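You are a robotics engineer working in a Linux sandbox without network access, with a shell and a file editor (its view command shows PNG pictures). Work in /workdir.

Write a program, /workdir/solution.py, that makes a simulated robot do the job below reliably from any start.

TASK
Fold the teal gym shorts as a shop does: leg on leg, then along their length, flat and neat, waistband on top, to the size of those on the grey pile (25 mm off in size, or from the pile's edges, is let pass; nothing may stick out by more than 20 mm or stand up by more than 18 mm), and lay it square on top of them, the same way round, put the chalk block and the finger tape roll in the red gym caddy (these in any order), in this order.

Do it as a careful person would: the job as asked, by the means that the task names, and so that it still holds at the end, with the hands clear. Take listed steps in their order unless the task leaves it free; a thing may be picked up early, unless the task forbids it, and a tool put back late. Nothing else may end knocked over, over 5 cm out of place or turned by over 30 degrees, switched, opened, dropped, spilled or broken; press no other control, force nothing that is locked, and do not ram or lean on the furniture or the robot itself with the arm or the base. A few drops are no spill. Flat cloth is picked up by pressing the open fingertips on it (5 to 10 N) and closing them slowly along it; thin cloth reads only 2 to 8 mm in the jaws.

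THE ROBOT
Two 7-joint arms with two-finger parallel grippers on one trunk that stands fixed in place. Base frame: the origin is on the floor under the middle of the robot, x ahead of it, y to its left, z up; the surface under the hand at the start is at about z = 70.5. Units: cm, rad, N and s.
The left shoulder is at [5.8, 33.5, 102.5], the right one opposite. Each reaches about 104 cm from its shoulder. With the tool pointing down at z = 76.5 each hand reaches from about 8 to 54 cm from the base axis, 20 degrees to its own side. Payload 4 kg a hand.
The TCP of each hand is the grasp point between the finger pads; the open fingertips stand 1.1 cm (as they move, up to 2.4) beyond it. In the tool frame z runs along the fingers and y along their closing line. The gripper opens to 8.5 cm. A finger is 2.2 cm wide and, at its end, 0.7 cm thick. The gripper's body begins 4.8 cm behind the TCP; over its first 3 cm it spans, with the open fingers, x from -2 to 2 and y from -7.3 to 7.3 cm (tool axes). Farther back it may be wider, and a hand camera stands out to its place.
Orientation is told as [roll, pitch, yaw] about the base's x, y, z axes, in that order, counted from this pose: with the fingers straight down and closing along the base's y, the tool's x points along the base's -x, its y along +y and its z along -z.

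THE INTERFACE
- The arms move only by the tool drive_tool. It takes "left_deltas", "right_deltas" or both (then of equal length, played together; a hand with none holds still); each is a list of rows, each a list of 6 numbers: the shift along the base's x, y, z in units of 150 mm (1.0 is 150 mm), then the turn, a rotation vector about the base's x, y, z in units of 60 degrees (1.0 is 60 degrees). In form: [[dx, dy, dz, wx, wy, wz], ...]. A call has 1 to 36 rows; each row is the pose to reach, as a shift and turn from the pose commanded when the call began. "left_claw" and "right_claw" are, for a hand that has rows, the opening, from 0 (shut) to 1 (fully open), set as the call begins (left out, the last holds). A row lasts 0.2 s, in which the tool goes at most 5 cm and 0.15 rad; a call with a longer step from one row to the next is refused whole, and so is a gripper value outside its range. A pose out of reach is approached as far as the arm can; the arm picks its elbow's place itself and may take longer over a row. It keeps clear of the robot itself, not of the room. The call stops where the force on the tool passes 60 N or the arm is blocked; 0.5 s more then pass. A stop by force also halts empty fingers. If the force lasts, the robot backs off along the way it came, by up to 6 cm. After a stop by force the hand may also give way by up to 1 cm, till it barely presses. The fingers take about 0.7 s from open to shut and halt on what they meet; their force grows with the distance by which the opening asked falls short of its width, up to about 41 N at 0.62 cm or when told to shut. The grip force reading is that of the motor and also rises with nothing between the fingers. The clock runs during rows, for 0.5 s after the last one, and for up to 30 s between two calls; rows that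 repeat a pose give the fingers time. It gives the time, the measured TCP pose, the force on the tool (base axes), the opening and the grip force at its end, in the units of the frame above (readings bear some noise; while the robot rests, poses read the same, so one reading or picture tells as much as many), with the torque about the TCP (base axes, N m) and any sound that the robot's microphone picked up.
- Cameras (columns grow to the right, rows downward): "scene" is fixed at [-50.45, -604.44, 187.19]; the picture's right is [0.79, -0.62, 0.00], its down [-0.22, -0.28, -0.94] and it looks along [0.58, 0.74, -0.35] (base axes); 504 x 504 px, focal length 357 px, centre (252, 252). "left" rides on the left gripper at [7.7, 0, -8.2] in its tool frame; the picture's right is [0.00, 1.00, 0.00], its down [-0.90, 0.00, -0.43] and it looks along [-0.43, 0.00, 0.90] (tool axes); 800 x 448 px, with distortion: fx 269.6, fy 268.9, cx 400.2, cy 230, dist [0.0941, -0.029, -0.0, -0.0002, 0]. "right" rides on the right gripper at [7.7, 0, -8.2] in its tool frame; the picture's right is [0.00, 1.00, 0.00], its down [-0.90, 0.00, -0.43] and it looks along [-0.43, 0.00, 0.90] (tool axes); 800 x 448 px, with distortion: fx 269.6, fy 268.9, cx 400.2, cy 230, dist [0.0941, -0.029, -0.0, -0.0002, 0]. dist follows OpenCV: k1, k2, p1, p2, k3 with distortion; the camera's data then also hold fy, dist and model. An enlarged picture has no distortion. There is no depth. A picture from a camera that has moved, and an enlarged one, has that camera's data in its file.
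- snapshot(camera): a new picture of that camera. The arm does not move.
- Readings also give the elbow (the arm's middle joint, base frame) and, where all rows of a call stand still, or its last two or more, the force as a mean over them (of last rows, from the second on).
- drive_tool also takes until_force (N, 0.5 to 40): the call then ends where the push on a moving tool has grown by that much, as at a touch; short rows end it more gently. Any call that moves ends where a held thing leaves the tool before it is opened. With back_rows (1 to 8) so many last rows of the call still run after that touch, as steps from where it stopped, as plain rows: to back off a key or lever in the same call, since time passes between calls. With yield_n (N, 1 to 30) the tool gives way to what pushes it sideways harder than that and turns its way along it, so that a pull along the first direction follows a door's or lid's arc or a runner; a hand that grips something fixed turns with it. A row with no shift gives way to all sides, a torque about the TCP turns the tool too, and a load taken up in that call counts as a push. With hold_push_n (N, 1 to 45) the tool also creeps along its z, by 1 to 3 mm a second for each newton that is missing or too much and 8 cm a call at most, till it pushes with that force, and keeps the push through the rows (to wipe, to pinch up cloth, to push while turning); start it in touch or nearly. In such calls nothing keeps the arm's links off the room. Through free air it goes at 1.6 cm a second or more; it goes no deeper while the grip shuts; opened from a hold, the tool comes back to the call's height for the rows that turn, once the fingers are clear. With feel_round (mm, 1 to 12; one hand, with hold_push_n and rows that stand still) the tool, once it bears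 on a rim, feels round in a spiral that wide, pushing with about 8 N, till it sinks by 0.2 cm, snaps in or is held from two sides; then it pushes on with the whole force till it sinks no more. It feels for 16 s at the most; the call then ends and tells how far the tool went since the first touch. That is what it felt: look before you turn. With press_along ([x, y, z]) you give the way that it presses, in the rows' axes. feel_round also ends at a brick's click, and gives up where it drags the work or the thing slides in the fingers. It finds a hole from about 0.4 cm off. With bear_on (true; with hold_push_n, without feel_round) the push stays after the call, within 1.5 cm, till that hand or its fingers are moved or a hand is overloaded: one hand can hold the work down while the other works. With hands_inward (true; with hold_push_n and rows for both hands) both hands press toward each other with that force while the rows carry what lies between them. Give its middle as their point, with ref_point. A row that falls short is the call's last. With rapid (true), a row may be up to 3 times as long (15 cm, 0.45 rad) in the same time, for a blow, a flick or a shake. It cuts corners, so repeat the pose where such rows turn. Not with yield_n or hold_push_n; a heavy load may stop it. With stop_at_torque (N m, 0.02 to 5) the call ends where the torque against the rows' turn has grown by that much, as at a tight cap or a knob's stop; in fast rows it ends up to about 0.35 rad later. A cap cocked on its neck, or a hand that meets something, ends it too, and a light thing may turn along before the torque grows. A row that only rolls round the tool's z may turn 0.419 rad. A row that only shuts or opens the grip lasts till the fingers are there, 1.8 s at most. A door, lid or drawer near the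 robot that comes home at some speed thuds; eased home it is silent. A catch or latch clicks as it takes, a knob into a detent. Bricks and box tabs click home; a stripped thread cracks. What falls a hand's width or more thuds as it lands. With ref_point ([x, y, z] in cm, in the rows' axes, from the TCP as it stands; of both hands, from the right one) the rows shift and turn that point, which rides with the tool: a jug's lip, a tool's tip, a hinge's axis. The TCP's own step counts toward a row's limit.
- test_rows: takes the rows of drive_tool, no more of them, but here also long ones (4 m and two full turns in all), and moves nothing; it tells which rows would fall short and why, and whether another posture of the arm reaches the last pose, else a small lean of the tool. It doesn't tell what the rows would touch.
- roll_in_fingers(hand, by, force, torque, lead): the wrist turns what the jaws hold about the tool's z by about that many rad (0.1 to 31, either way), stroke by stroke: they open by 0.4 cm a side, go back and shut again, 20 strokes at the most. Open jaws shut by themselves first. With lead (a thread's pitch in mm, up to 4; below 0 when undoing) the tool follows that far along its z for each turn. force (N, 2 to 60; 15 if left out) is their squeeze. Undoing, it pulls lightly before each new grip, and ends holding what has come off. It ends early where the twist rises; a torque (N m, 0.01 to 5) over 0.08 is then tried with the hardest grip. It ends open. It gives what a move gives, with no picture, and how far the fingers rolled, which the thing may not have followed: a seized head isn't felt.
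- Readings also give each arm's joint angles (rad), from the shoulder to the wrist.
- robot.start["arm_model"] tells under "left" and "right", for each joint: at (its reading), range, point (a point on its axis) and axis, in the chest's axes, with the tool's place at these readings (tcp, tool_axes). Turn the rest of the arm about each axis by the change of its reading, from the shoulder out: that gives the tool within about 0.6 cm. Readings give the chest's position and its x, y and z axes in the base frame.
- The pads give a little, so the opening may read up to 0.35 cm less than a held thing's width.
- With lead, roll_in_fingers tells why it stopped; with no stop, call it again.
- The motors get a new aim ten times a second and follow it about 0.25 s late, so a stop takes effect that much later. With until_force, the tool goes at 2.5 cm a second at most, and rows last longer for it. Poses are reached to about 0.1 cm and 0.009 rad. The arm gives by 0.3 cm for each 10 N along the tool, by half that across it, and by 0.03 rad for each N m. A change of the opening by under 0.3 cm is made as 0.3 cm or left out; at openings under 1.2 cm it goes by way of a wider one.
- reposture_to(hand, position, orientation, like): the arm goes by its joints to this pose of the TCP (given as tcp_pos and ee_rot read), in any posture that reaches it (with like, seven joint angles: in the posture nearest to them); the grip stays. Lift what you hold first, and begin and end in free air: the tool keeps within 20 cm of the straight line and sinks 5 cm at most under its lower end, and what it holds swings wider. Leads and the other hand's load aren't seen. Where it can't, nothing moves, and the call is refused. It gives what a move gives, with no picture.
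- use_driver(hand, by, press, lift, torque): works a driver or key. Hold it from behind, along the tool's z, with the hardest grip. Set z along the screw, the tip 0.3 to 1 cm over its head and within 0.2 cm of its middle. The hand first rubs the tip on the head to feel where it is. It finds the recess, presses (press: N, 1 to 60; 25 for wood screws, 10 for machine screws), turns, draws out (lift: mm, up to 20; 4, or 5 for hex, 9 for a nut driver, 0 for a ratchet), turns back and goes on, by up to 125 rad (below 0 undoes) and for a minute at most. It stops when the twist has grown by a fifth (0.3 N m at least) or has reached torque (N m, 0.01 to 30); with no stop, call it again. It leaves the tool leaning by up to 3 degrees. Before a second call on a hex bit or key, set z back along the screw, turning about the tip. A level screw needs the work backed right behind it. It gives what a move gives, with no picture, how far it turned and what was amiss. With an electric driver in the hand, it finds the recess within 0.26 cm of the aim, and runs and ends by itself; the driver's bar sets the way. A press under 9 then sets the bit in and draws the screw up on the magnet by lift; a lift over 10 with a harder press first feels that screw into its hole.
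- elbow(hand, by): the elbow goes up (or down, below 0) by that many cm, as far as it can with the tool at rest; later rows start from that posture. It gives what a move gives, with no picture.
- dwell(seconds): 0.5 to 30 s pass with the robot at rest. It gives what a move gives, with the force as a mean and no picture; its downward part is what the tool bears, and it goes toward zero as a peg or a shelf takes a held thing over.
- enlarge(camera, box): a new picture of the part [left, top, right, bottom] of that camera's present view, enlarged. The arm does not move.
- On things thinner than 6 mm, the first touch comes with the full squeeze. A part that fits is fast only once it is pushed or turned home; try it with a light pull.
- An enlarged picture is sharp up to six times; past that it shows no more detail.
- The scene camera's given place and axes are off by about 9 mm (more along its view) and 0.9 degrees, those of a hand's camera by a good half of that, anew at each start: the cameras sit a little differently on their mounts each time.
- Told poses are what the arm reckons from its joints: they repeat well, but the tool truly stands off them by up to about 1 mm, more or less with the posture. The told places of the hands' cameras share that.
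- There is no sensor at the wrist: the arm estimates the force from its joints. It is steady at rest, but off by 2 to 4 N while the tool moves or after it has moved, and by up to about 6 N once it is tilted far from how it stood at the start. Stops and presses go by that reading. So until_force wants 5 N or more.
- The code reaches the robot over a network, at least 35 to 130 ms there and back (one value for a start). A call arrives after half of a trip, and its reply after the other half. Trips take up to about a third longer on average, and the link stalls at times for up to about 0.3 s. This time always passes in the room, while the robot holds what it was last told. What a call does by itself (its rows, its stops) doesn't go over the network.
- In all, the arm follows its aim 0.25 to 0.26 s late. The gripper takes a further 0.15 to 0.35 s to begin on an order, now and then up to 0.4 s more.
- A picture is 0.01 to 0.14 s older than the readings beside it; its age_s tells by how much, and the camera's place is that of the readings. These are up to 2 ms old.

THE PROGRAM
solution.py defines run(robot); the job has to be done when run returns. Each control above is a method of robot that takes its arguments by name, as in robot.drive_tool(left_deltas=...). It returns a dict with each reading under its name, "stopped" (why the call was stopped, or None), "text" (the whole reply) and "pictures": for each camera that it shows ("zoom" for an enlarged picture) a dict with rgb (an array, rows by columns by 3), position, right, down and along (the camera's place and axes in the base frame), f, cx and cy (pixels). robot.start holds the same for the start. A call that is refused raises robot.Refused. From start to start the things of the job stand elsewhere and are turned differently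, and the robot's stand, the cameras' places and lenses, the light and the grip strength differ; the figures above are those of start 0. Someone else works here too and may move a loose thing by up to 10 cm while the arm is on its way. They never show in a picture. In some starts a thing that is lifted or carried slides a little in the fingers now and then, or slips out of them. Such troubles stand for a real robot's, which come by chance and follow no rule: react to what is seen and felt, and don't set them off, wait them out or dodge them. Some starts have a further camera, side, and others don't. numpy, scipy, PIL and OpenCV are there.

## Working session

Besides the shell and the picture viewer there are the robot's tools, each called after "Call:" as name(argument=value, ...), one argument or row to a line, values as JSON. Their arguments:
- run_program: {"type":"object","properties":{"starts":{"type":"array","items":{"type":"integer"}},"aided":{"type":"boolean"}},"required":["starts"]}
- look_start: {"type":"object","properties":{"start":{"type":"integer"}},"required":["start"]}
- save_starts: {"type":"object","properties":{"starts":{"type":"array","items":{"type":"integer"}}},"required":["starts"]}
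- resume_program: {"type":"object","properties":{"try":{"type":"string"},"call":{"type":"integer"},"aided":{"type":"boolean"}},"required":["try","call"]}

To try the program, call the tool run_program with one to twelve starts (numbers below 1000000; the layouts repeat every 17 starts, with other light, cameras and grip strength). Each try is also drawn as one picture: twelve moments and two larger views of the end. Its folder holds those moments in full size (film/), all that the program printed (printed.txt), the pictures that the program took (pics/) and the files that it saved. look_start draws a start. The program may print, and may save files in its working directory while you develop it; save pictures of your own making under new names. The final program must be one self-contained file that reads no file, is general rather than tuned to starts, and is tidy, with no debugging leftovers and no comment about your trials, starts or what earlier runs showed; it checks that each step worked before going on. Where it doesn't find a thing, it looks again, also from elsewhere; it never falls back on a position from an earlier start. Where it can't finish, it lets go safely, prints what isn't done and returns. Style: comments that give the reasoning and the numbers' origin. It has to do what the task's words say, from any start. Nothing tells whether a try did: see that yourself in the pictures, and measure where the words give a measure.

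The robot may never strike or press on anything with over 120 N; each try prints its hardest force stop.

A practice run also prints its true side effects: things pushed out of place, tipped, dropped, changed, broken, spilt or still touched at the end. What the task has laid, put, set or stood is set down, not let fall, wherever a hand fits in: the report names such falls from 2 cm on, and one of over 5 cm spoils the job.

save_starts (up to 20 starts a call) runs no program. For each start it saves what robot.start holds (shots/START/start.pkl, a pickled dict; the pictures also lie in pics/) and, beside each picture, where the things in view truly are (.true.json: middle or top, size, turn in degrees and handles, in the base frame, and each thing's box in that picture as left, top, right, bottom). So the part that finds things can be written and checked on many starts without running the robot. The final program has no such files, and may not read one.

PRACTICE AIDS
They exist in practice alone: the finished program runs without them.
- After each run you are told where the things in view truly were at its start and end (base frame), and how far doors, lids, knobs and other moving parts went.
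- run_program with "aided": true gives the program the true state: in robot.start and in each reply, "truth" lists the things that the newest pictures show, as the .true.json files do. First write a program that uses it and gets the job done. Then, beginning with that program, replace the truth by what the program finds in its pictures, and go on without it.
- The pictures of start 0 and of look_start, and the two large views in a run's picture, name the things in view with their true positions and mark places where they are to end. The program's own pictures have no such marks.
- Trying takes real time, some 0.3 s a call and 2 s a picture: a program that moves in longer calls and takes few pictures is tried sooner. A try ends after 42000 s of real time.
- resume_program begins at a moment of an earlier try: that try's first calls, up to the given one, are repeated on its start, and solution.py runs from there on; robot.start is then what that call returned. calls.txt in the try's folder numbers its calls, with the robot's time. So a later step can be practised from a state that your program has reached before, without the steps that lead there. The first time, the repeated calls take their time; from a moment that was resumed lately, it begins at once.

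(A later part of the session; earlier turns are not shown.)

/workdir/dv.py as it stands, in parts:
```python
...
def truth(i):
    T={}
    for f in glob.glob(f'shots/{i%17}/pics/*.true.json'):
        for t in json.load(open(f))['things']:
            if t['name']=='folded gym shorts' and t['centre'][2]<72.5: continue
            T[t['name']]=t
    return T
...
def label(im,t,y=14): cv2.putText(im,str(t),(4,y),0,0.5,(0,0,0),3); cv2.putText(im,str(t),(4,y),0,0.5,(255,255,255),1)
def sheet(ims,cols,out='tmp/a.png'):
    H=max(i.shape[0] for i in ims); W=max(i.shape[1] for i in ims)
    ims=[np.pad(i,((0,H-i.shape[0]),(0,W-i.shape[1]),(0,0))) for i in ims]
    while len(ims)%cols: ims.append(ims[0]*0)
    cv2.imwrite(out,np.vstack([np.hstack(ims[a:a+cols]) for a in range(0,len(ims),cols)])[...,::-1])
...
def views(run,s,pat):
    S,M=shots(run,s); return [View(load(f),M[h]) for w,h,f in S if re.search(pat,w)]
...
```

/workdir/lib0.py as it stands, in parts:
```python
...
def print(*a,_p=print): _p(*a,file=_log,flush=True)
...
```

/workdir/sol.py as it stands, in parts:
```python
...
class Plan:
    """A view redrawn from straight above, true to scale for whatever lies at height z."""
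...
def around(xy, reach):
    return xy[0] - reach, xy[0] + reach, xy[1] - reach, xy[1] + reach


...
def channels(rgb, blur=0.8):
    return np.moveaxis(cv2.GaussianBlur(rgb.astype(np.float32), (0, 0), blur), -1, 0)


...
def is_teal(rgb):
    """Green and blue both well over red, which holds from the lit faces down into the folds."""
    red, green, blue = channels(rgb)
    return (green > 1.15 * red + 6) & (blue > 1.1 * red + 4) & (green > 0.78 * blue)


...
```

Call:
run_program(
  starts=[29,31,32,33,34,35,36,37,38,39,40,41],
  aided=true,
)

```text
start 29: the program ran to its end; ended at 163 s after 113 calls; force stops 0; side effects: none; picture: runs/020_start29/film.png
truly, at the start (base frame, cm): teal gym shorts middle [45.5, -2.3, 74.0], its own corners (two of the hem, then the upper outer ends) [[50.4, -3.4, 70.6], [49.9, 8.4, 70.6], [38.8, 9.6, 71.0], [36.5, -5.2, 70.7]], the middle of its top edge [43.4, 5.4, 70.6], 18% lying open; chalk block middle [62.7, 45.6, 72.0], turned -86.0 degrees; red gym caddy top [61.8, 29.2, 70.9], turned -99.0 degrees; finger tape roll middle [62.4, 55.2, 71.7], turned -89.0 degrees; coffee pad middle [65.0, -37.5, 72.3], turned 0.0 degrees; coffee pad middle [65.0, -37.5, 71.1], turned 0.0 degrees; gym caddy middle [61.8, 29.2, 72.7], turned -99.0 degrees; coffee mill crank middle [54.0, -53.7, 90.3], turned to 0.0 degrees (shut 0.0, open 360.0); coffee mill middle [54.0, -47.0, 78.8], turned -90.0 degrees; coffee dripper middle [75.7, -42.8, 86.4], turned 170.0 degrees; coffee mill drawer middle [51.8, -47.0, 73.7], slid to 0.0 (shut 0.0, open 7.5); folded gym shorts middle [36.7, 45.6, 73.3], turned -89.0 degrees; coffee carafe middle [75.4, -42.7, 76.3], turned 170.0 degrees; folded gym shorts middle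 [35.9, 45.4, 71.7], turned -91.0 degrees; linen tray middle [37.1, 46.2, 71.1], turned -90.0 degrees
truly, at the end (base frame, cm): teal gym shorts middle [55.2, -5.7, 71.0], its own corners (two of the hem, then the upper outer ends) [[31.6, -33.4, 71.3], [32.2, 21.0, 71.0], [77.2, 12.5, 70.7], [75.7, -21.3, 71.5]], the middle of its top edge [77.5, -3.2, 70.8], 89% lying open; red gym caddy top [61.8, 29.2, 70.9], turned -99.0 degrees; folded gym shorts middle [36.7, 45.6, 73.3], turned -89.0 degrees; folded gym shorts middle [35.9, 45.4, 71.7], turned -91.0 degrees; linen tray middle [37.1, 46.2, 71.1], turned -90.0 degrees
truly, parts that move: coffee mill crank turns from 0 (shut) to 360 (open) degrees: 0 at the start, 0 to 0 on the way, 0 at the end; coffee mill drawer slides from 0 (shut) to 75 (open) mm: 0 at the start, 0 to 0 on the way, 0 at the end

start 31: the program ran to its end; ended at 132 s after 83 calls; force stops 0; side effects: gym shorts is still touched; picture: runs/020_start31/film.png
truly, at the start (base frame, cm): teal gym shorts middle [55.5, -12.3, 74.0], its own corners (two of the hem, then the upper outer ends) [[60.4, -13.4, 70.6], [59.9, -1.6, 70.6], [48.8, -0.4, 71.0], [46.5, -15.2, 70.7]], the middle of its top edge [53.4, -4.6, 70.6], 18% lying open; chalk block middle [70.8, 35.3, 72.0], turned -88.0 degrees; red gym caddy top [73.2, 21.5, 70.9], turned -90.0 degrees; finger tape roll middle [74.2, 43.3, 71.7], turned -110.0 degrees; gym caddy middle [73.2, 21.5, 72.7], turned -90.0 degrees; folded gym shorts middle [47.5, 36.2, 73.3], turned -96.0 degrees; linen tray middle [48.0, 36.7, 71.1], turned -97.0 degrees; folded gym shorts middle [46.8, 36.9, 71.7], turned -98.0 degrees
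truly, at the end (base frame, cm): teal gym shorts middle [56.6, -12.7, 71.1], its own corners (two of the hem, then the upper outer ends) [[32.5, -38.6, 71.2], [33.9, 10.1, 70.6], [79.9, 3.9, 70.9], [75.1, -29.1, 70.9]], the middle of its top edge [79.2, -11.1, 71.1], 87% lying open; gym caddy middle [73.2, 21.5, 72.7], turned -90.0 degrees; coffee pad middle [75.0, -47.5, 72.3], turned 0.0 degrees; coffee pad middle [75.0, -47.5, 71.1], turned 0.0 degrees; coffee carafe middle [85.4, -52.7, 76.3], turned 170.0 degrees; coffee dripper middle [85.7, -52.8, 86.4], turned 170.0 degrees; coffee mill middle [64.0, -57.0, 78.8], turned -90.0 degrees; coffee mill drawer middle [61.8, -57.0, 73.7], slid to 0.0 (shut 0.0, open 7.5); cup of coffee beans middle [71.0, -68.0, 74.0], turned 0.0 degrees; dining chair middle [101.2, -0.5, 41.6], turned -90.0 degrees; coffee mill crank middle [64.0, -63.7, 90.3], turned to 0.0 degrees (shut 0.0, open 360.0); linen tray middle [48.0, 36.7, 71.1], turned -97.0 degrees; folded gym shorts middle [47.5, 36.2, 73.3], turned -96.0 degrees; folded gym shorts middle [46.8, 36.9, 71.7], turned -98.0 degrees
truly, parts that move: coffee mill drawer slides from 0 (shut) to 75 (open) mm: 0 at the start, 0 to 0 on the way, 0 at the end; coffee mill crank turns from 0 (shut) to 360 (open) degrees: 0 at the start, 0 to 0 on the way, 0 at the end
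es not hold the shorts" % hand)
<run_path>.Failed: the left hand does not hold the shorts

start 32: the program ran to its end; ended at 159 s after 90 calls; force stops 0; side effects: none; picture: runs/020_start32/film.png
truly, at the start (base frame, cm): teal gym shorts middle [45.5, -12.3, 74.0], its own corners (two of the hem, then the upper outer ends) [[50.4, -13.4, 70.6], [49.9, -1.6, 70.6], [38.8, -0.4, 71.0], [36.5, -15.2, 70.7]], the middle of its top edge [43.4, -4.6, 70.6], 18% lying open; chalk block middle [63.6, 34.4, 72.0], turned -88.0 degrees; red gym caddy top [62.0, 21.1, 70.9], turned -87.0 degrees; finger tape roll middle [64.5, 46.3, 71.7], turned -81.0 degrees; gym caddy middle [62.0, 21.1, 72.7], turned -87.0 degrees; folded gym shorts middle [36.2, 38.2, 73.3], turned -91.0 degrees; coffee pad middle [65.0, -47.5, 72.3], turned 0.0 degrees; linen tray middle [36.6, 38.7, 71.1], turned -93.0 degrees; coffee pad middle [65.0, -47.5, 71.1], turned 0.0 degrees; folded gym shorts middle [35.4, 38.2, 71.7], turned -94.0 degrees; coffee mill middle [54.0, -57.0, 78.8], turned -90.0 degrees; coffee mill crank middle [54.0, -63.7, 90.3], turned to 0.0 degrees (shut 0.0, open 360.0); coffee dripper middle [75.7, -52.8, 86.4], turned 170.0 degrees; coffee mill drawer middle [51.8, -57.0, 73.7], slid to 0.0 (shut 0.0, open 7.5)
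truly, at the end (base frame, cm): teal gym shorts middle [54.6, -14.4, 71.1], its own corners (two of the hem, then the upper outer ends) [[30.4, -38.8, 70.9], [30.7, 10.0, 70.7], [77.5, 3.0, 70.9], [76.1, -29.3, 72.5]], the middle of its top edge [77.4, -10.5, 70.9], 87% lying open; red gym caddy top [62.0, 21.1, 70.9], turned -87.0 degrees; folded gym shorts middle [36.2, 38.2, 73.3], turned -91.0 degrees; folded gym shorts middle [35.4, 38.2, 71.7], turned -94.0 degrees; linen tray middle [36.6, 38.7, 71.1], turned -93.0 degrees
truly, parts that move: coffee mill crank turns from 0 (shut) to 360 (open) degrees: 0 at the start, 0 to 0 on the way, 0 at the end; coffee mill drawer slides from 0 (shut) to 75 (open) mm: 0 at the start, 0 to 0 on the way, 0 at the end

start 33: the program ran to its end; ended at 152 s after 90 calls; force stops 0; side effects: none; picture: runs/020_start33/film.png
truly, at the start (base frame, cm): teal gym shorts middle [50.5, -7.3, 74.0], its own corners (two of the hem, then the upper outer ends) [[55.4, -8.4, 70.6], [54.9, 3.4, 70.6], [43.8, 4.6, 71.0], [41.5, -10.2, 70.7]], the middle of its top edge [48.4, 0.4, 70.6], 18% lying open; chalk block middle [67.6, 41.3, 72.0], turned -112.0 degrees; red gym caddy top [67.0, 20.7, 70.9], turned -85.0 degrees; finger tape roll middle [63.2, 52.5, 71.7], turned -94.0 degrees; gym caddy middle [67.0, 20.7, 72.7], turned -85.0 degrees; folded gym shorts middle [42.5, 40.3, 73.3], turned -88.0 degrees; folded gym shorts middle [41.7, 40.1, 71.7], turned -91.0 degrees; linen tray middle [42.9, 40.9, 71.1], turned -90.0 degrees; coffee mill crank middle [59.0, -58.7, 90.3], turned to 0.0 degrees (shut 0.0, open 360.0); coffee pad middle [70.0, -42.5, 72.3], turned 0.0 degrees; coffee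 mill middle [59.0, -52.0, 78.8], turned -90.0 degrees; coffee pad middle [70.0, -42.5, 71.1], turned 0.0 degrees; coffee mill drawer middle [56.8, -52.0, 73.7], slid to 0.0 (shut 0.0, open 7.5)
truly, at the end (base frame, cm): teal gym shorts middle [53.9, -15.5, 71.0], its own corners (two of the hem, then the upper outer ends) [[30.9, -43.9, 70.9], [33.8, 7.2, 70.7], [76.9, 2.5, 70.9], [75.8, -30.4, 72.1]], the middle of its top edge [76.6, -12.2, 70.8], 90% lying open; red gym caddy top [67.0, 20.7, 70.9], turned -85.0 degrees; folded gym shorts middle [42.5, 40.3, 73.3], turned -88.0 degrees; folded gym shorts middle [41.7, 40.1, 71.7], turned -91.0 degrees; linen tray middle [42.9, 40.9, 71.1], turned -90.0 degrees
truly, parts that move: coffee mill crank turns from 0 (shut) to 360 (open) degrees: 0 at the start, 0 to 0 on the way, 0 at the end; coffee mill drawer slides from 0 (shut) to 75 (open) mm: 0 at the start, 0 to 0 on the way, 0 at the end; kitchen scale tare button slides from 0 (shut) to 2 (open) mm: -0 at the start, -0 to -0 on the way, -0 at the end

start 34: the program ran to its end; ended at 150 s after 90 calls; force stops 0; side effects: none; picture: runs/020_start34/film.png
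truly, at the start (base frame, cm): teal gym shorts middle [55.5, -17.3, 74.0], its own corners (two of the hem, then the upper outer ends) [[60.4, -18.4, 70.6], [59.9, -6.6, 70.6], [48.8, -5.4, 71.0], [46.5, -20.2, 70.7]], the middle of its top edge [53.4, -9.6, 70.6], 18% lying open; chalk block middle [73.6, 32.1, 72.0], turned -81.0 degrees; red gym caddy top [73.2, 16.5, 70.9], turned -90.0 degrees; finger tape roll middle [73.0, 43.3, 71.7], turned -83.0 degrees; coffee mill crank middle [64.0, -68.7, 90.3], turned to 0.0 degrees (shut 0.0, open 360.0); coffee mill middle [64.0, -62.0, 78.8], turned -90.0 degrees; coffee mill drawer middle [61.8, -62.0, 73.7], slid to 0.0 (shut 0.0, open 7.5); coffee pad middle [75.0, -52.5, 72.3], turned 0.0 degrees; folded gym shorts middle [49.6, 31.5, 73.3], turned -88.0 degrees; coffee pad middle [75.0, -52.5, 71.1], turned 0.0 degrees; folded gym shorts middle [48.8, 31.3, 71.7], turned -91.0 degrees; linen tray middle [49.9, 32.1, 71.1], turned -90.0 degrees; coffee dripper middle [85.7, -57.8, 86.4], turned 170.0 degrees; gym caddy middle [73.2, 16.5, 72.7], turned -90.0 degrees
truly, at the end (base frame, cm): teal gym shorts middle [56.5, -20.1, 71.1], its own corners (two of the hem, then the upper outer ends) [[33.3, -45.8, 70.8], [37.4, 0.6, 70.6], [77.7, -2.2, 70.6], [78.6, -35.2, 71.1]], the middle of its top edge [79.8, -16.6, 70.7], 89% lying open; chalk block middle [73.6, 32.1, 72.0], turned -81.0 degrees; red gym caddy top [73.2, 16.5, 70.9], turned -90.0 degrees; folded gym shorts middle [49.6, 31.5, 73.3], turned -88.0 degrees; folded gym shorts middle [48.8, 31.3, 71.7], turned -91.0 degrees; linen tray middle [49.9, 32.1, 71.1], turned -90.0 degrees
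truly, parts that move: coffee mill crank turns from 0 (shut) to 360 (open) degrees: 0 at the start, 0 to 0 on the way, 0 at the end; coffee mill drawer slides from 0 (shut) to 75 (open) mm: 0 at the start, 0 to 0 on the way, 0 at the end

start 35: the program ran to its end; ended at 149 s after 90 calls; force stops 0; side effects: none; picture: runs/020_start35/film.png
truly, at the start (base frame, cm): teal gym shorts middle [45.5, -12.3, 74.0], its own corners (two of the hem, then the upper outer ends) [[50.4, -13.4, 70.6], [49.9, -1.6, 70.6], [38.8, -0.4, 71.0], [36.5, -15.2, 70.7]], the middle of its top edge [43.4, -4.6, 70.6], 18% lying open; chalk block middle [61.1, 36.4, 72.0], turned -104.0 degrees; red gym caddy top [62.3, 21.2, 70.9], turned -92.0 degrees; finger tape roll middle [60.8, 46.0, 71.7], turned -97.0 degrees; coffee pad middle [65.0, -47.5, 72.3], turned 0.0 degrees; coffee pad middle [65.0, -47.5, 71.1], turned 0.0 degrees; coffee mill crank middle [54.0, -63.7, 90.3], turned to 0.0 degrees (shut 0.0, open 360.0); coffee mill middle [54.0, -57.0, 78.8], turned -90.0 degrees; coffee dripper middle [75.7, -52.8, 86.4], turned 170.0 degrees; folded gym shorts middle [37.2, 34.0, 73.3], turned -89.0 degrees; coffee mill drawer middle [51.8, -57.0, 73.7], slid to 0.0 (shut 0.0, open 7.5); folded gym shorts middle [36.4, 33.8, 71.7], turned -91.0 degrees; linen tray middle [37.6, 34.5, 71.1], turned -90.0 degrees; gym caddy middle [62.3, 21.2, 72.7], turned -92.0 degrees; coffee carafe middle [75.4, -52.7, 76.3], turned 170.0 degrees
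truly, at the end (base frame, cm): teal gym shorts middle [53.6, -14.3, 71.0], its own corners (two of the hem, then the upper outer ends) [[30.0, -41.5, 70.9], [29.4, 10.9, 71.9], [76.5, 3.9, 70.7], [75.8, -30.2, 71.6]], the middle of its top edge [76.6, -11.6, 70.8], 90% lying open; red gym caddy top [62.3, 21.2, 70.9], turned -92.0 degrees; folded gym shorts middle [37.2, 34.0, 73.3], turned -89.0 degrees; folded gym shorts middle [36.4, 33.8, 71.7], turned -91.0 degrees; linen tray middle [37.6, 34.5, 71.1], turned -90.0 degrees
truly, parts that move: coffee mill crank turns from 0 (shut) to 360 (open) degrees: 0 at the start, 0 to 0 on the way, 0 at the end; coffee mill drawer slides from 0 (shut) to 75 (open) mm: 0 at the start, 0 to 0 on the way, 0 at the end

start 36: the program ran to its end; ended at 148 s after 90 calls; force stops 0; side effects: none; picture: runs/020_start36/film.png
truly, at the start (base frame, cm): teal gym shorts middle [50.5, -12.3, 74.0], its own corners (two of the hem, then the upper outer ends) [[55.4, -13.4, 70.6], [54.9, -1.6, 70.6], [43.8, -0.4, 71.0], [41.5, -15.2, 70.7]], the middle of its top edge [48.4, -4.6, 70.6], 18% lying open; chalk block middle [68.6, 36.6, 72.0], turned -72.0 degrees; red gym caddy top [66.7, 22.4, 70.9], turned -89.0 degrees; finger tape roll middle [67.3, 45.8, 71.7], turned -69.0 degrees; coffee pad middle [70.0, -47.5, 72.3], turned 0.0 degrees; folded gym shorts middle [41.0, 36.4, 73.3], turned -90.0 degrees; coffee pad middle [70.0, -47.5, 71.1], turned 0.0 degrees; gym caddy middle [66.7, 22.4, 72.7], turned -89.0 degrees; coffee mill middle [59.0, -57.0, 78.8], turned -90.0 degrees; coffee mill drawer middle [56.8, -57.0, 73.7], slid to 0.0 (shut 0.0, open 7.5); linen tray middle [41.4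, 37.0, 71.1], turned -91.0 degrees; folded gym shorts middle [40.2, 36.3, 71.7], turned -92.0 degrees; coffee mill crank middle [59.0, -63.7, 90.3], turned to 0.0 degrees (shut 0.0, open 360.0)
truly, at the end (base frame, cm): teal gym shorts middle [53.9, -12.1, 71.0], its own corners (two of the hem, then the upper outer ends) [[29.2, -30.6, 72.2], [31.2, 13.6, 70.7], [76.1, 5.0, 70.6], [76.9, -28.6, 72.2]], the middle of its top edge [76.8, -9.9, 70.7], 83% lying open; red gym caddy top [66.7, 22.4, 70.9], turned -89.0 degrees; folded gym shorts middle [41.0, 36.4, 73.3], turned -90.0 degrees; folded gym shorts middle [40.2, 36.3, 71.7], turned -92.0 degrees; linen tray middle [41.4, 37.0, 71.1], turned -91.0 degrees
truly, parts that move: coffee mill drawer slides from 0 (shut) to 75 (open) mm: 0 at the start, 0 to 0 on the way, 0 at the end; coffee mill crank turns from 0 (shut) to 360 (open) degrees: 0 at the start, 0 to 0 on the way, 0 at the end

start 37: the program ran to its end; ended at 159 s after 96 calls; force stops 0; side effects: none; picture: runs/020_start37/film.png
truly, at the start (base frame, cm): teal gym shorts middle [45.5, 2.7, 74.0], its own corners (two of the hem, then the upper outer ends) [[50.4, 1.6, 70.6], [49.9, 13.4, 70.6], [38.8, 14.6, 71.0], [36.5, -0.2, 70.7]], the middle of its top edge [43.4, 10.4, 70.6], 18% lying open; chalk block middle [64.7, 52.0, 72.0], turned -122.0 degrees; red gym caddy top [63.2, 36.5, 70.9], turned -90.0 degrees; finger tape roll middle [61.6, 62.8, 71.7], turned -107.0 degrees; gym caddy middle [63.2, 36.5, 72.7], turned -90.0 degrees; folded gym shorts middle [37.8, 47.5, 73.3], turned -90.0 degrees; folded gym shorts middle [37.0, 47.4, 71.7], turned -93.0 degrees; linen tray middle [38.2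, 48.0, 71.1], turned -92.0 degrees; coffee mill crank middle [54.0, -48.7, 90.3], turned to 0.0 degrees (shut 0.0, open 360.0); coffee mill middle [54.0, -42.0, 78.8], turned -90.0 degrees; coffee pad middle [65.0, -32.5, 72.3], turned 0.0 degrees; coffee mill drawer middle [51.8, -42.0, 73.7], slid to 0.0 (shut 0.0, open 7.5); coffee pad middle [65.0, -32.5, 71.1], turned 0.0 degrees
truly, at the end (base frame, cm): teal gym shorts middle [54.1, 0.0, 71.0], its own corners (two of the hem, then the upper outer ends) [[29.9, -24.9, 71.3], [29.8, 21.5, 72.2], [76.3, 17.7, 70.7], [75.9, -15.9, 71.4]], the middle of its top edge [77.1, 2.5, 70.7], 87% lying open; folded gym shorts middle [37.8, 47.5, 73.3], turned -90.0 degrees; folded gym shorts middle [37.0, 47.4, 71.7], turned -93.0 degrees; linen tray middle [38.2, 48.0, 71.1], turned -92.0 degrees
truly, parts that move: coffee mill crank turns from 0 (shut) to 360 (open) degrees: 0 at the start, 0 to 0 on the way, 0 at the end; coffee mill drawer slides from 0 (shut) to 75 (open) mm: 0 at the start, 0 to 0 on the way, 0 at the end

start 38: the program ran to its end; ended at 152 s after 90 calls; force stops 0; side effects: none; picture: runs/020_start38/film.png
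truly, at the start (base frame, cm): teal gym shorts middle [55.5, -2.3, 74.0], its own corners (two of the hem, then the upper outer ends) [[60.4, -3.4, 70.6], [59.9, 8.4, 70.6], [48.8, 9.6, 71.0], [46.5, -5.2, 70.7]], the middle of its top edge [53.4, 5.4, 70.6], 18% lying open; chalk block middle [70.7, 43.8, 72.0], turned -81.0 degrees; red gym caddy top [72.3, 28.6, 70.9], turned -93.0 degrees; finger tape roll middle [72.4, 53.3, 71.7], turned -79.0 degrees; folded gym shorts middle [47.8, 43.5, 73.3], turned -89.0 degrees; folded gym shorts middle [47.0, 43.2, 71.7], turned -91.0 degrees; linen tray middle [48.2, 44.0, 71.1], turned -90.0 degrees
truly, at the end (base frame, cm): teal gym shorts middle [55.8, -6.5, 71.1], its own corners (two of the hem, then the upper outer ends) [[31.4, -23.6, 72.0], [30.3, 17.3, 72.1], [78.0, 10.7, 70.7], [77.8, -22.0, 71.6]], the middle of its top edge [78.7, -3.4, 70.6], 82% lying open; folded gym shorts middle [47.8, 43.5, 73.3], turned -89.0 degrees; linen tray middle [48.2, 44.0, 71.1], turned -90.0 degrees
truly, parts that move: coffee mill crank turns from 0 (shut) to 360 (open) degrees: 0 at the start, 0 to 0 on the way, 0 at the end; coffee mill drawer slides from 0 (shut) to 75 (open) mm: 0 at the start, 0 to 0 on the way, 0 at the end

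start 39: the program ran to its end; ended at 158 s after 96 calls; force stops 0; side effects: none; picture: runs/020_start39/film.png
truly, at the start (base frame, cm): teal gym shorts middle [50.5, -2.3, 74.0], its own corners (two of the hem, then the upper outer ends) [[55.4, -3.4, 70.6], [54.9, 8.4, 70.6], [43.8, 9.6, 71.0], [41.5, -5.2, 70.7]], the middle of its top edge [48.4, 5.4, 70.6], 18% lying open; chalk block middle [69.8, 45.3, 72.0], turned -108.0 degrees; red gym caddy top [67.9, 31.3, 70.9], turned -92.0 degrees; finger tape roll middle [68.5, 53.5, 71.7], turned -92.0 degrees; folded gym shorts middle [42.7, 41.4, 73.3], turned -93.0 degrees; folded gym shorts middle [41.8, 41.8, 71.7], turned -96.0 degrees; gym caddy middle [67.9, 31.3, 72.7], turned -92.0 degrees; linen tray middle [43.1, 41.9, 71.1], turned -95.0 degrees; coffee pad middle [70.0, -37.5, 72.3], turned 0.0 degrees; coffee pad middle [70.0, -37.5, 71.1], turned 0.0 degrees; coffee mill middle [59.0, -47.0, 78.8], turned -90.0 degrees; coffee mill crank middle [59.0, -53.7, 90.3], turned to 0.0 degrees (shut 0.0, open 360.0); coffee mill drawer middle [56.8, -47.0, 73.7], slid to 0.0 (shut 0.0, open 7.5); coffee dripper middle [80.7, -42.8, 86.4], turned 170.0 degrees
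truly, at the end (base frame, cm): teal gym shorts middle [54.8, -6.3, 71.0], its own corners (two of the hem, then the upper outer ends) [[31.4, -32.7, 70.9], [30.2, 17.8, 72.4], [76.3, 11.6, 70.6], [76.9, -22.1, 71.2]], the middle of its top edge [77.6, -3.5, 70.6], 89% lying open; folded gym shorts middle [42.7, 41.4, 73.3], turned -93.0 degrees; folded gym shorts middle [41.8, 41.8, 71.7], turned -96.0 degrees; linen tray middle [43.1, 41.9, 71.1], turned -95.0 degrees
truly, parts that move: coffee mill crank turns from 0 (shut) to 360 (open) degrees: 0 at the start, 0 to 0 on the way, 0 at the end; coffee mill drawer slides from 0 (shut) to 75 (open) mm: 0 at the start, 0 to 0 on the way, 0 at the end

start 40: the program ran to its end; ended at 152 s after 90 calls; force stops 0; side effects: none; picture: runs/020_start40/film.png
truly, at the start (base frame, cm): teal gym shorts middle [45.5, -7.3, 74.0], its own corners (two of the hem, then the upper outer ends) [[50.4, -8.4, 70.6], [49.9, 3.4, 70.6], [38.8, 4.6, 71.0], [36.5, -10.2, 70.7]], the middle of its top edge [43.4, 0.4, 70.6], 18% lying open; chalk block middle [60.4, 41.7, 72.0], turned -59.0 degrees; red gym caddy top [62.3, 26.5, 70.9], turned -90.0 degrees; finger tape roll middle [62.9, 51.8, 71.7], turned -82.0 degrees; gym caddy middle [62.3, 26.5, 72.7], turned -90.0 degrees; folded gym shorts middle [37.4, 38.7, 73.3], turned -88.0 degrees; folded gym shorts middle [36.6, 38.5, 71.7], turned -90.0 degrees; linen tray middle [37.8, 39.2, 71.1], turned -89.0 degrees; coffee pad middle [65.0, -42.5, 72.3], turned 0.0 degrees; coffee pad middle [65.0, -42.5, 71.1], turned 0.0 degrees
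truly, at the end (base frame, cm): teal gym shorts middle [55.0, -8.9, 71.0], its own corners (two of the hem, then the upper outer ends) [[31.5, -35.6, 70.9], [30.7, 16.8, 72.1], [78.1, 9.0, 70.7], [76.1, -24.2, 71.5]], the middle of its top edge [77.9, -5.9, 70.7], 90% lying open; red gym caddy top [62.3, 26.5, 70.9], turned -90.0 degrees; folded gym shorts middle [37.4, 38.7, 73.3], turned -88.0 degrees; folded gym shorts middle [36.6, 38.5, 71.7], turned -90.0 degrees; linen tray middle [37.8, 39.2, 71.1], turned -89.0 degrees
truly, parts that move: coffee mill crank turns from 0 (shut) to 360 (open) degrees: 0 at the start, 0 to 0 on the way, 0 at the end; coffee mill drawer slides from 0 (shut) to 75 (open) mm: 0 at the start, 0 to 0 on the way, 0 at the end

start 41: the program ran to its end; ended at 146 s after 90 calls; force stops 0; side effects: none; picture: runs/020_start41/film.png
truly, at the start (base frame, cm): teal gym shorts middle [55.2, 4.5, 74.0], its own corners (two of the hem, then the upper outer ends) [[60.0, 3.5, 70.6], [59.3, 15.2, 70.6], [48.2, 16.2, 71.0], [46.2, 1.4, 70.7]], the middle of its top edge [52.9, 12.1, 70.6], 18% lying open; chalk block middle [71.1, 45.6, 72.0], turned -78.0 degrees; red gym caddy top [72.8, 31.7, 70.9], turned -92.0 degrees; finger tape roll middle [72.6, 53.3, 71.7], turned -94.0 degrees; folded gym shorts middle [48.9, 46.7, 73.3], turned -88.0 degrees; folded gym shorts middle [48.1, 46.5, 71.7], turned -91.0 degrees; coffee mill crank middle [64.0, -53.7, 90.3], turned to 0.0 degrees (shut 0.0, open 360.0); linen tray middle [49.2, 47.2, 71.1], turned -89.0 degrees; coffee mill middle [64.0, -47.0, 78.8], turned -90.0 degrees; coffee pad middle [75.0, -37.5, 72.3], turned 0.0 degrees; coffee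 mill drawer middle [61.8, -47.0, 73.7], slid to 0.0 (shut 0.0, open 7.5); coffee pad middle [75.0, -37.5, 71.1], turned 0.0 degrees
truly, at the end (base frame, cm): teal gym shorts middle [56.3, -2.5, 71.0], its own corners (two of the hem, then the upper outer ends) [[33.5, -31.0, 70.9], [32.6, 22.5, 72.1], [79.3, 15.4, 70.7], [78.1, -18.6, 71.3]], the middle of its top edge [79.3, -0.4, 70.6], 92% lying open; folded gym shorts middle [48.9, 46.7, 73.3], turned -88.0 degrees; folded gym shorts middle [48.1, 46.5, 71.7], turned -91.0 degrees; linen tray middle [49.2, 47.2, 71.1], turned -89.0 degrees
truly, parts that move: coffee mill crank turns from 0 (shut) to 360 (open) degrees: 0 at the start, 0 to 0 on the way, 0 at the end; coffee mill drawer slides from 0 (shut) to 75 (open) mm: 0 at the start, 0 to 0 on the way, 0 at the end
```

```bash
cd /workdir && for s in 29 31 32 33 34 35 36 37 38 39 40 41; do echo "--- $s"; grep -E "^(AWAIT|SPREAD|FAIL|real)" runs/020_start$s/log.txt | cut -c1-68; done
cat > t22.py <<'E'
from dv import *
import sys
run=sys.argv[1]; ims=[]
for s in sys.argv[2:]:
    V=views(run,s,'snaps await_corner')
    v=V[0]; m=is_teal(v.rgb)
    im=v.rgb[:, 200:600].copy(); 
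    im2=im.copy(); im2[~m[:,200:600]]//=3
    label(im,s); ims+= [im,im2]
sheet(ims,4)
E
python3 t22.py 020 29 31 32 37
```

```text
--- 29
FAIL the waist's second corner does not hang free
AWAIT az 47 r 10.4 (true 28 10.2) face 69 err [-1.9  2.8 -0.2] abs [
AWAIT az 44 r 10.3 (true 27 10.2) face 69 err [-1.7  2.6 -0.2] abs [
AWAIT az 72 r 10.6 (true 55 10.4) face 107 err [-2.8  1.5 -0.3] abs 
SPREAD True w 35.8 l 45.7 a 2005 turn 0.01 (array([40.6 , -5.09]), 3
SPREAD True w 36.0 l 44.7 a 2031 turn -0.03 (array([46.99, -5.65]), 
real 4065
--- 31
AWAIT az 49 r 8.7 (true 57 10.5) face 69 err [ 0.  -2.3 -1.4] abs [4
AWAIT az 61 r 9.6 (true 44 9.1) face 69 err [-2.   2.1 -0.2] abs [48
AWAIT az 61 r 9.6 (true 43 9.1) face 69 err [-2.   2.2 -0.2] abs [48
SPREAD True w 35.8 l 45.9 a 2016 turn -0.01 (array([ 42.4 , -12.11])
real 3350
--- 32
AWAIT az 76 r 10.6 (true 60 9.6) face 69 err [-2.2  1.9 -0.2] abs [4
AWAIT az 83 r 9.9 (true 60 9.5) face 69 err [-3.5  1.6 -0. ] abs [46
AWAIT az 82 r 9.9 (true 60 9.5) face 69 err [-3.3  1.5 -0.1] abs [46
SPREAD True w 36.2 l 45.7 a 1930 turn -0.02 (array([ 40.6 , -11.72])
SPREAD True w 35.8 l 45.3 a 2006 turn 0.01 (array([ 42.4 , -14.24]),
real 3922
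--- 33
AWAIT az 62 r 10.9 (true 47 10.1) face 69 err [-1.9  2.3  0.2] abs [
AWAIT az 60 r 10.1 (true 44 9.6) face 69 err [-1.8  2.  -0.1] abs [4
AWAIT az 60 r 10.1 (true 43 9.5) face 69 err [-1.9  2.3 -0.1] abs [4
SPREAD True w 35.8 l 45.9 a 1988 turn 0.01 (array([ 41.19, -12.19]),
SPREAD True w 36.2 l 46.0 a 2088 turn -0.02 (array([ 41.88, -15.45])
real 3741
--- 34
AWAIT az 79 r 11.6 (true 63 10.8) face 68 err [-2.8  1.8 -0.3] abs [
AWAIT az 61 r 9.0 (true 40 9.0) face 69 err [-2.5  2.   0.9] abs [48
AWAIT az 60 r 9.0 (true 38 9.1) face 69 err [-2.6  2.1  0.9] abs [49
SPREAD True w 35.0 l 45.5 a 1993 turn -0.05 (array([ 44.62, -15.54])
SPREAD True w 34.6 l 46.3 a 2064 turn 0.05 (array([ 44.95, -20.19]),
real 3823
--- 35
AWAIT az 66 r 11.0 (true 50 10.6) face 69 err [-2.3  1.9  0.2] abs [
AWAIT az 69 r 9.6 (true 54 9.7) face 68 err [-2.2  1.   0.1] abs [47
AWAIT az 69 r 9.6 (true 54 9.8) face 68 err [-2.4  1.1  0.1] abs [47
SPREAD True w 35.6 l 45.8 a 1926 turn -0.03 (array([ 41.93, -10.83])
SPREAD True w 36.4 l 46.0 a 2068 turn -0.01 (array([ 41.7 , -14.21])
real 3832
--- 36
AWAIT az 62 r 10.9 (true 45 10.2) face 68 err [-2.2  2.4  0.2] abs [
AWAIT az 65 r 9.9 (true 46 9.1) face 69 err [-2.2  2.4 -0.4] abs [48
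AWAIT az 66 r 9.9 (true 45 9.1) face 69 err [-2.4  2.6 -0.4] abs [48
SPREAD True w 36.0 l 45.7 a 2069 turn 0.03 (array([ 40.81, -12.57]),
SPREAD True w 36.4 l 47.3 a 1928 turn 0.03 (array([ 43.49, -12.65]),
real 3717
--- 37
AWAIT az 77 r 11.0 (true 61 10.5) face 69 err [-2.6  1.6 -0.4] abs [
AWAIT az 54 r 10.0 (true 37 9.5) face 69 err [-1.7  2.4 -0.9] abs [4
AWAIT az 55 r 10.0 (true 37 9.6) face 69 err [-1.8  2.3 -0.9] abs [4
AWAIT az 75 r 10.2 (true 56 9.7) face 100 err [-2.7  1.7 -1. ] abs [
SPREAD True w 35.8 l 45.8 a 2012 turn 0.01 (array([41.  ,  0.01]), 2
SPREAD True w 35.6 l 46.0 a 1994 turn 0.01 (array([42.3 ,  0.51]), 1
real 3961
--- 38
AWAIT az 60 r 11.1 (true 46 10.3) face 69 err [-1.6  2.1  0.2] abs [
AWAIT az 61 r 9.4 (true 47 8.8) face 69 err [-1.4  1.8  0.8] abs [48
AWAIT az 61 r 9.3 (true 47 8.8) face 69 err [-1.4  1.8  0.8] abs [48
SPREAD True w 36.0 l 46.1 a 1853 turn -0.02 (array([43.43, -2.73]), 
SPREAD True w 35.0 l 47.5 a 1901 turn -0.01 (array([43.99, -7.3 ]), 
real 3908
--- 39
AWAIT az 55 r 10.8 (true 43 10.5) face 69 err [-1.5  1.7  0.3] abs [
AWAIT az 56 r 9.9 (true 31 9.1) face 69 err [-2.2  3.6 -0.4] abs [49
AWAIT az 57 r 10.0 (true 32 9.0) face 69 err [-2.2  3.6 -0.3] abs [4
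AWAIT az 72 r 10.3 (true 53 9.3) face 98 err [-2.5  2.3 -0.4] abs [4
SPREAD True w 36.4 l 46.0 a 2069 turn 0.01 (array([41.  , -5.68]), 3
SPREAD True w 36.6 l 45.9 a 2061 turn 0.02 (array([42.9 , -6.12]), 1
real 3901
--- 40
AWAIT az 69 r 10.7 (true 52 9.9) face 69 err [-2.3  2.2 -0.2] abs [4
AWAIT az 64 r 9.2 (true 49 9.0) face 69 err [-1.9  1.5 -0.1] abs [47
AWAIT az 65 r 9.2 (true 50 9.1) face 69 err [-2.   1.3 -0.1] abs [47
SPREAD True w 36.0 l 45.8 a 1935 turn -0.03 (array([41.42, -6.04]), 
SPREAD True w 36.4 l 46.9 a 2063 turn -0.03 (array([42.88, -8.85]), 
real 3560
--- 41
AWAIT az 68 r 11.7 (true 52 11.5) face 68 err [-2.8  1.8  0.1] abs [
AWAIT az 66 r 8.8 (true 52 9.3) face 69 err [-2.   0.6  0.9] abs [47
AWAIT az 64 r 8.7 (true 52 9.3) face 69 err [-2.   0.6  0.9] abs [47
SPREAD True w 35.2 l 45.0 a 2004 turn -0.03 (array([43.81, -0.64]), 
SPREAD True w 34.4 l 45.9 a 2121 turn -0.01 (array([47.69, -2.82]), 
real 3484
```

View /workdir/tmp/a.png

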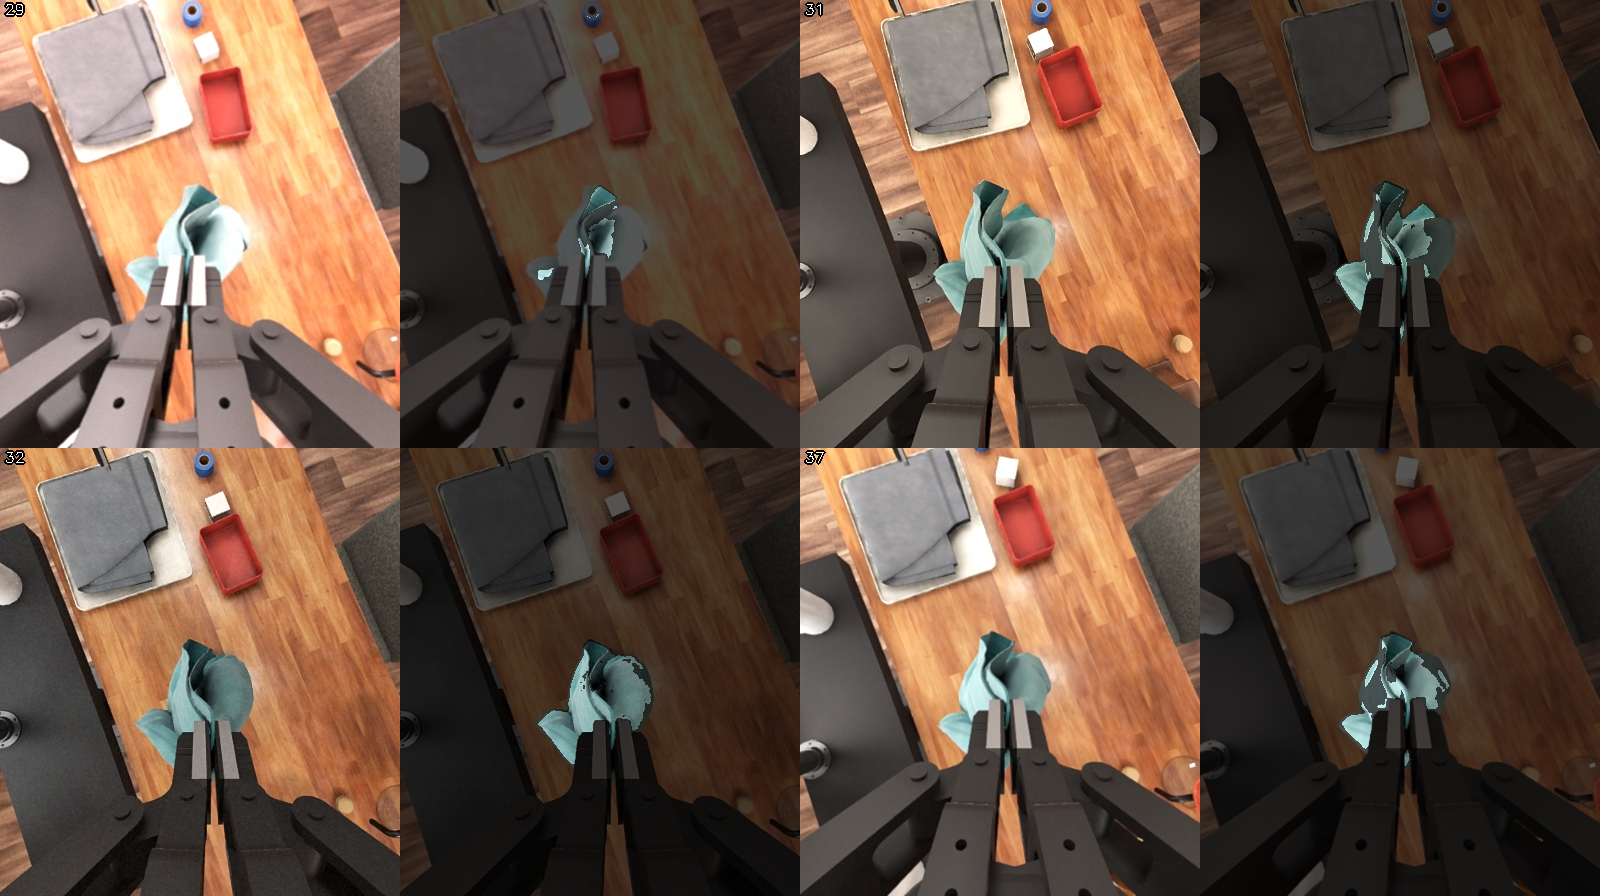

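```bash
cd /workdir && cat > t23.py <<'E'
from dv import *
import sys
run=sys.argv[1]
def st(v,xy,z,r=1.5):
    P=Plan(v,z,around(xy,r),4); 
    if not P.seen.all(): return '    --     '
    c=np.median(P.rgb.reshape(-1,3),0); return '%3d %3d %3d'%tuple(c)
for s in sys.argv[2:]:
    T=truth(int(s)); v=views(run,s,'snaps await_corner')[0]
    p=np.array(T['folded gym shorts']['centre'][:2])
    g=np.median(v.rgb[390:440,340:380].reshape(-1,3),0)
    r,gg,b=channels(v.rgb); m=(gg>r+3)&(b>r); m[:150]=0; m[:,:300]=0; m[:,480:]=0; m[330:]=0
    lab,n=ndimage.label(m); m=ndimage.binary_erosion(lab==1+np.argmax(np.bincount(lab.ravel())[1:]),iterations=2)
    q=(gg/r)[m]; d=(gg-r)[m]; 
    w=views(run,s,'snaps view_lane')[1]; r2,g2,b2=channels(w.rgb); m2=ndimage.binary_erosion(is_teal(w.rgb),iterations=3)
    print(s,'grip',g.astype(int),'pile',st(v,p+[-3,5],74),'tray',st(v,p+[12,-11],71),'| cloth G/R',np.percentile(q,[2,10,50]),'G-R',np.percentile(d,[2,10,50]).round(),'B/G',np.percentile((b/gg)[m],[5,95]),'| flat',np.median(w.rgb[m2],0).astype(int),np.percentile((g2/r2)[m2],[2,50]))
E
python3 t23.py 020 29 31 32 33 34 35 36 37 38 39 40 41
```

```text
29 grip [127 114  92] pile 204 188 192 tray 255 255 254 | cloth G/R [1.04 1.06 1.14] G-R [10. 13. 22.] B/G [0.98 1.02] | flat [105 169 171] [1.48 1.61]
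31 grip [86 79 72] pile 152 146 141 tray 255 254 232 | cloth G/R [1.12 1.14 1.23] G-R [16. 19. 27.] B/G [0.91 0.96] | flat [ 80 141 134] [1.6  1.76]
32 grip [53 49 45] pile 128 129 132 tray 246 239 226 | cloth G/R [1.19 1.21 1.31] G-R [ 8. 16. 29.] B/G [0.97 1.02] | flat [ 69 127 126] [1.65 1.84]
33 grip [58 53 50] pile 147 155 163 tray 241 244 238 | cloth G/R [1.15 1.17 1.32] G-R [ 8. 16. 31.] B/G [0.98 1.04] | flat [ 82 155 159] [1.67 1.89]
34 grip [146 144 139] pile 130 128 127 tray 215 207 192 | cloth G/R [1.1  1.12 1.26] G-R [18. 22. 30.] B/G [0.95 1.  ] | flat [ 68 124 121] [1.62 1.83]
35 grip [96 93 80] pile 133 134 139 tray 216 213 209 | cloth G/R [1.14 1.16 1.28] G-R [ 9. 18. 28.] B/G [1.01 1.06] | flat [ 73 131 134] [1.66 1.81]
36 grip [ 90  96 104] pile 148 161 174 tray 254 254 252 | cloth G/R [1.03 1.04 1.27] G-R [ 4.  6. 39.] B/G [1.02 1.09] | flat [ 84 161 168] [1.76 1.92]
37 grip [84 78 75] pile 162 159 162 tray 255 255 254 | cloth G/R [1.14 1.16 1.24] G-R [11. 19. 30.] B/G [0.96 1.02] | flat [ 75 138 140] [1.68 1.84]
38 grip [75 75 80] pile 130 131 141 tray 221 216 212 | cloth G/R [1.17 1.19 1.29] G-R [10. 18. 28.] B/G [1.02 1.08] | flat [ 72 133 140] [1.65 1.84]
39 grip [50 40 34] pile 117 115 117 tray 227 216 203 | cloth G/R [1.14 1.16 1.27] G-R [ 7. 13. 25.] B/G [0.96 1.01] | flat [ 80 143 142] [1.67 1.79]
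40 grip [78 73 72] pile 140 142 149 tray 245 236 227 | cloth G/R [1.13 1.16 1.28] G-R [11. 18. 30.] B/G [1.01 1.06] | flat [ 85 154 158] [1.55 1.81]
41 grip [122 117 118] pile 143 141 145 tray 245 234 222 | cloth G/R [1.12 1.16 1.25] G-R [15. 22. 32.] B/G [0.97 1.03] | flat [ 83 150 152] [1.63 1.8 ]
```

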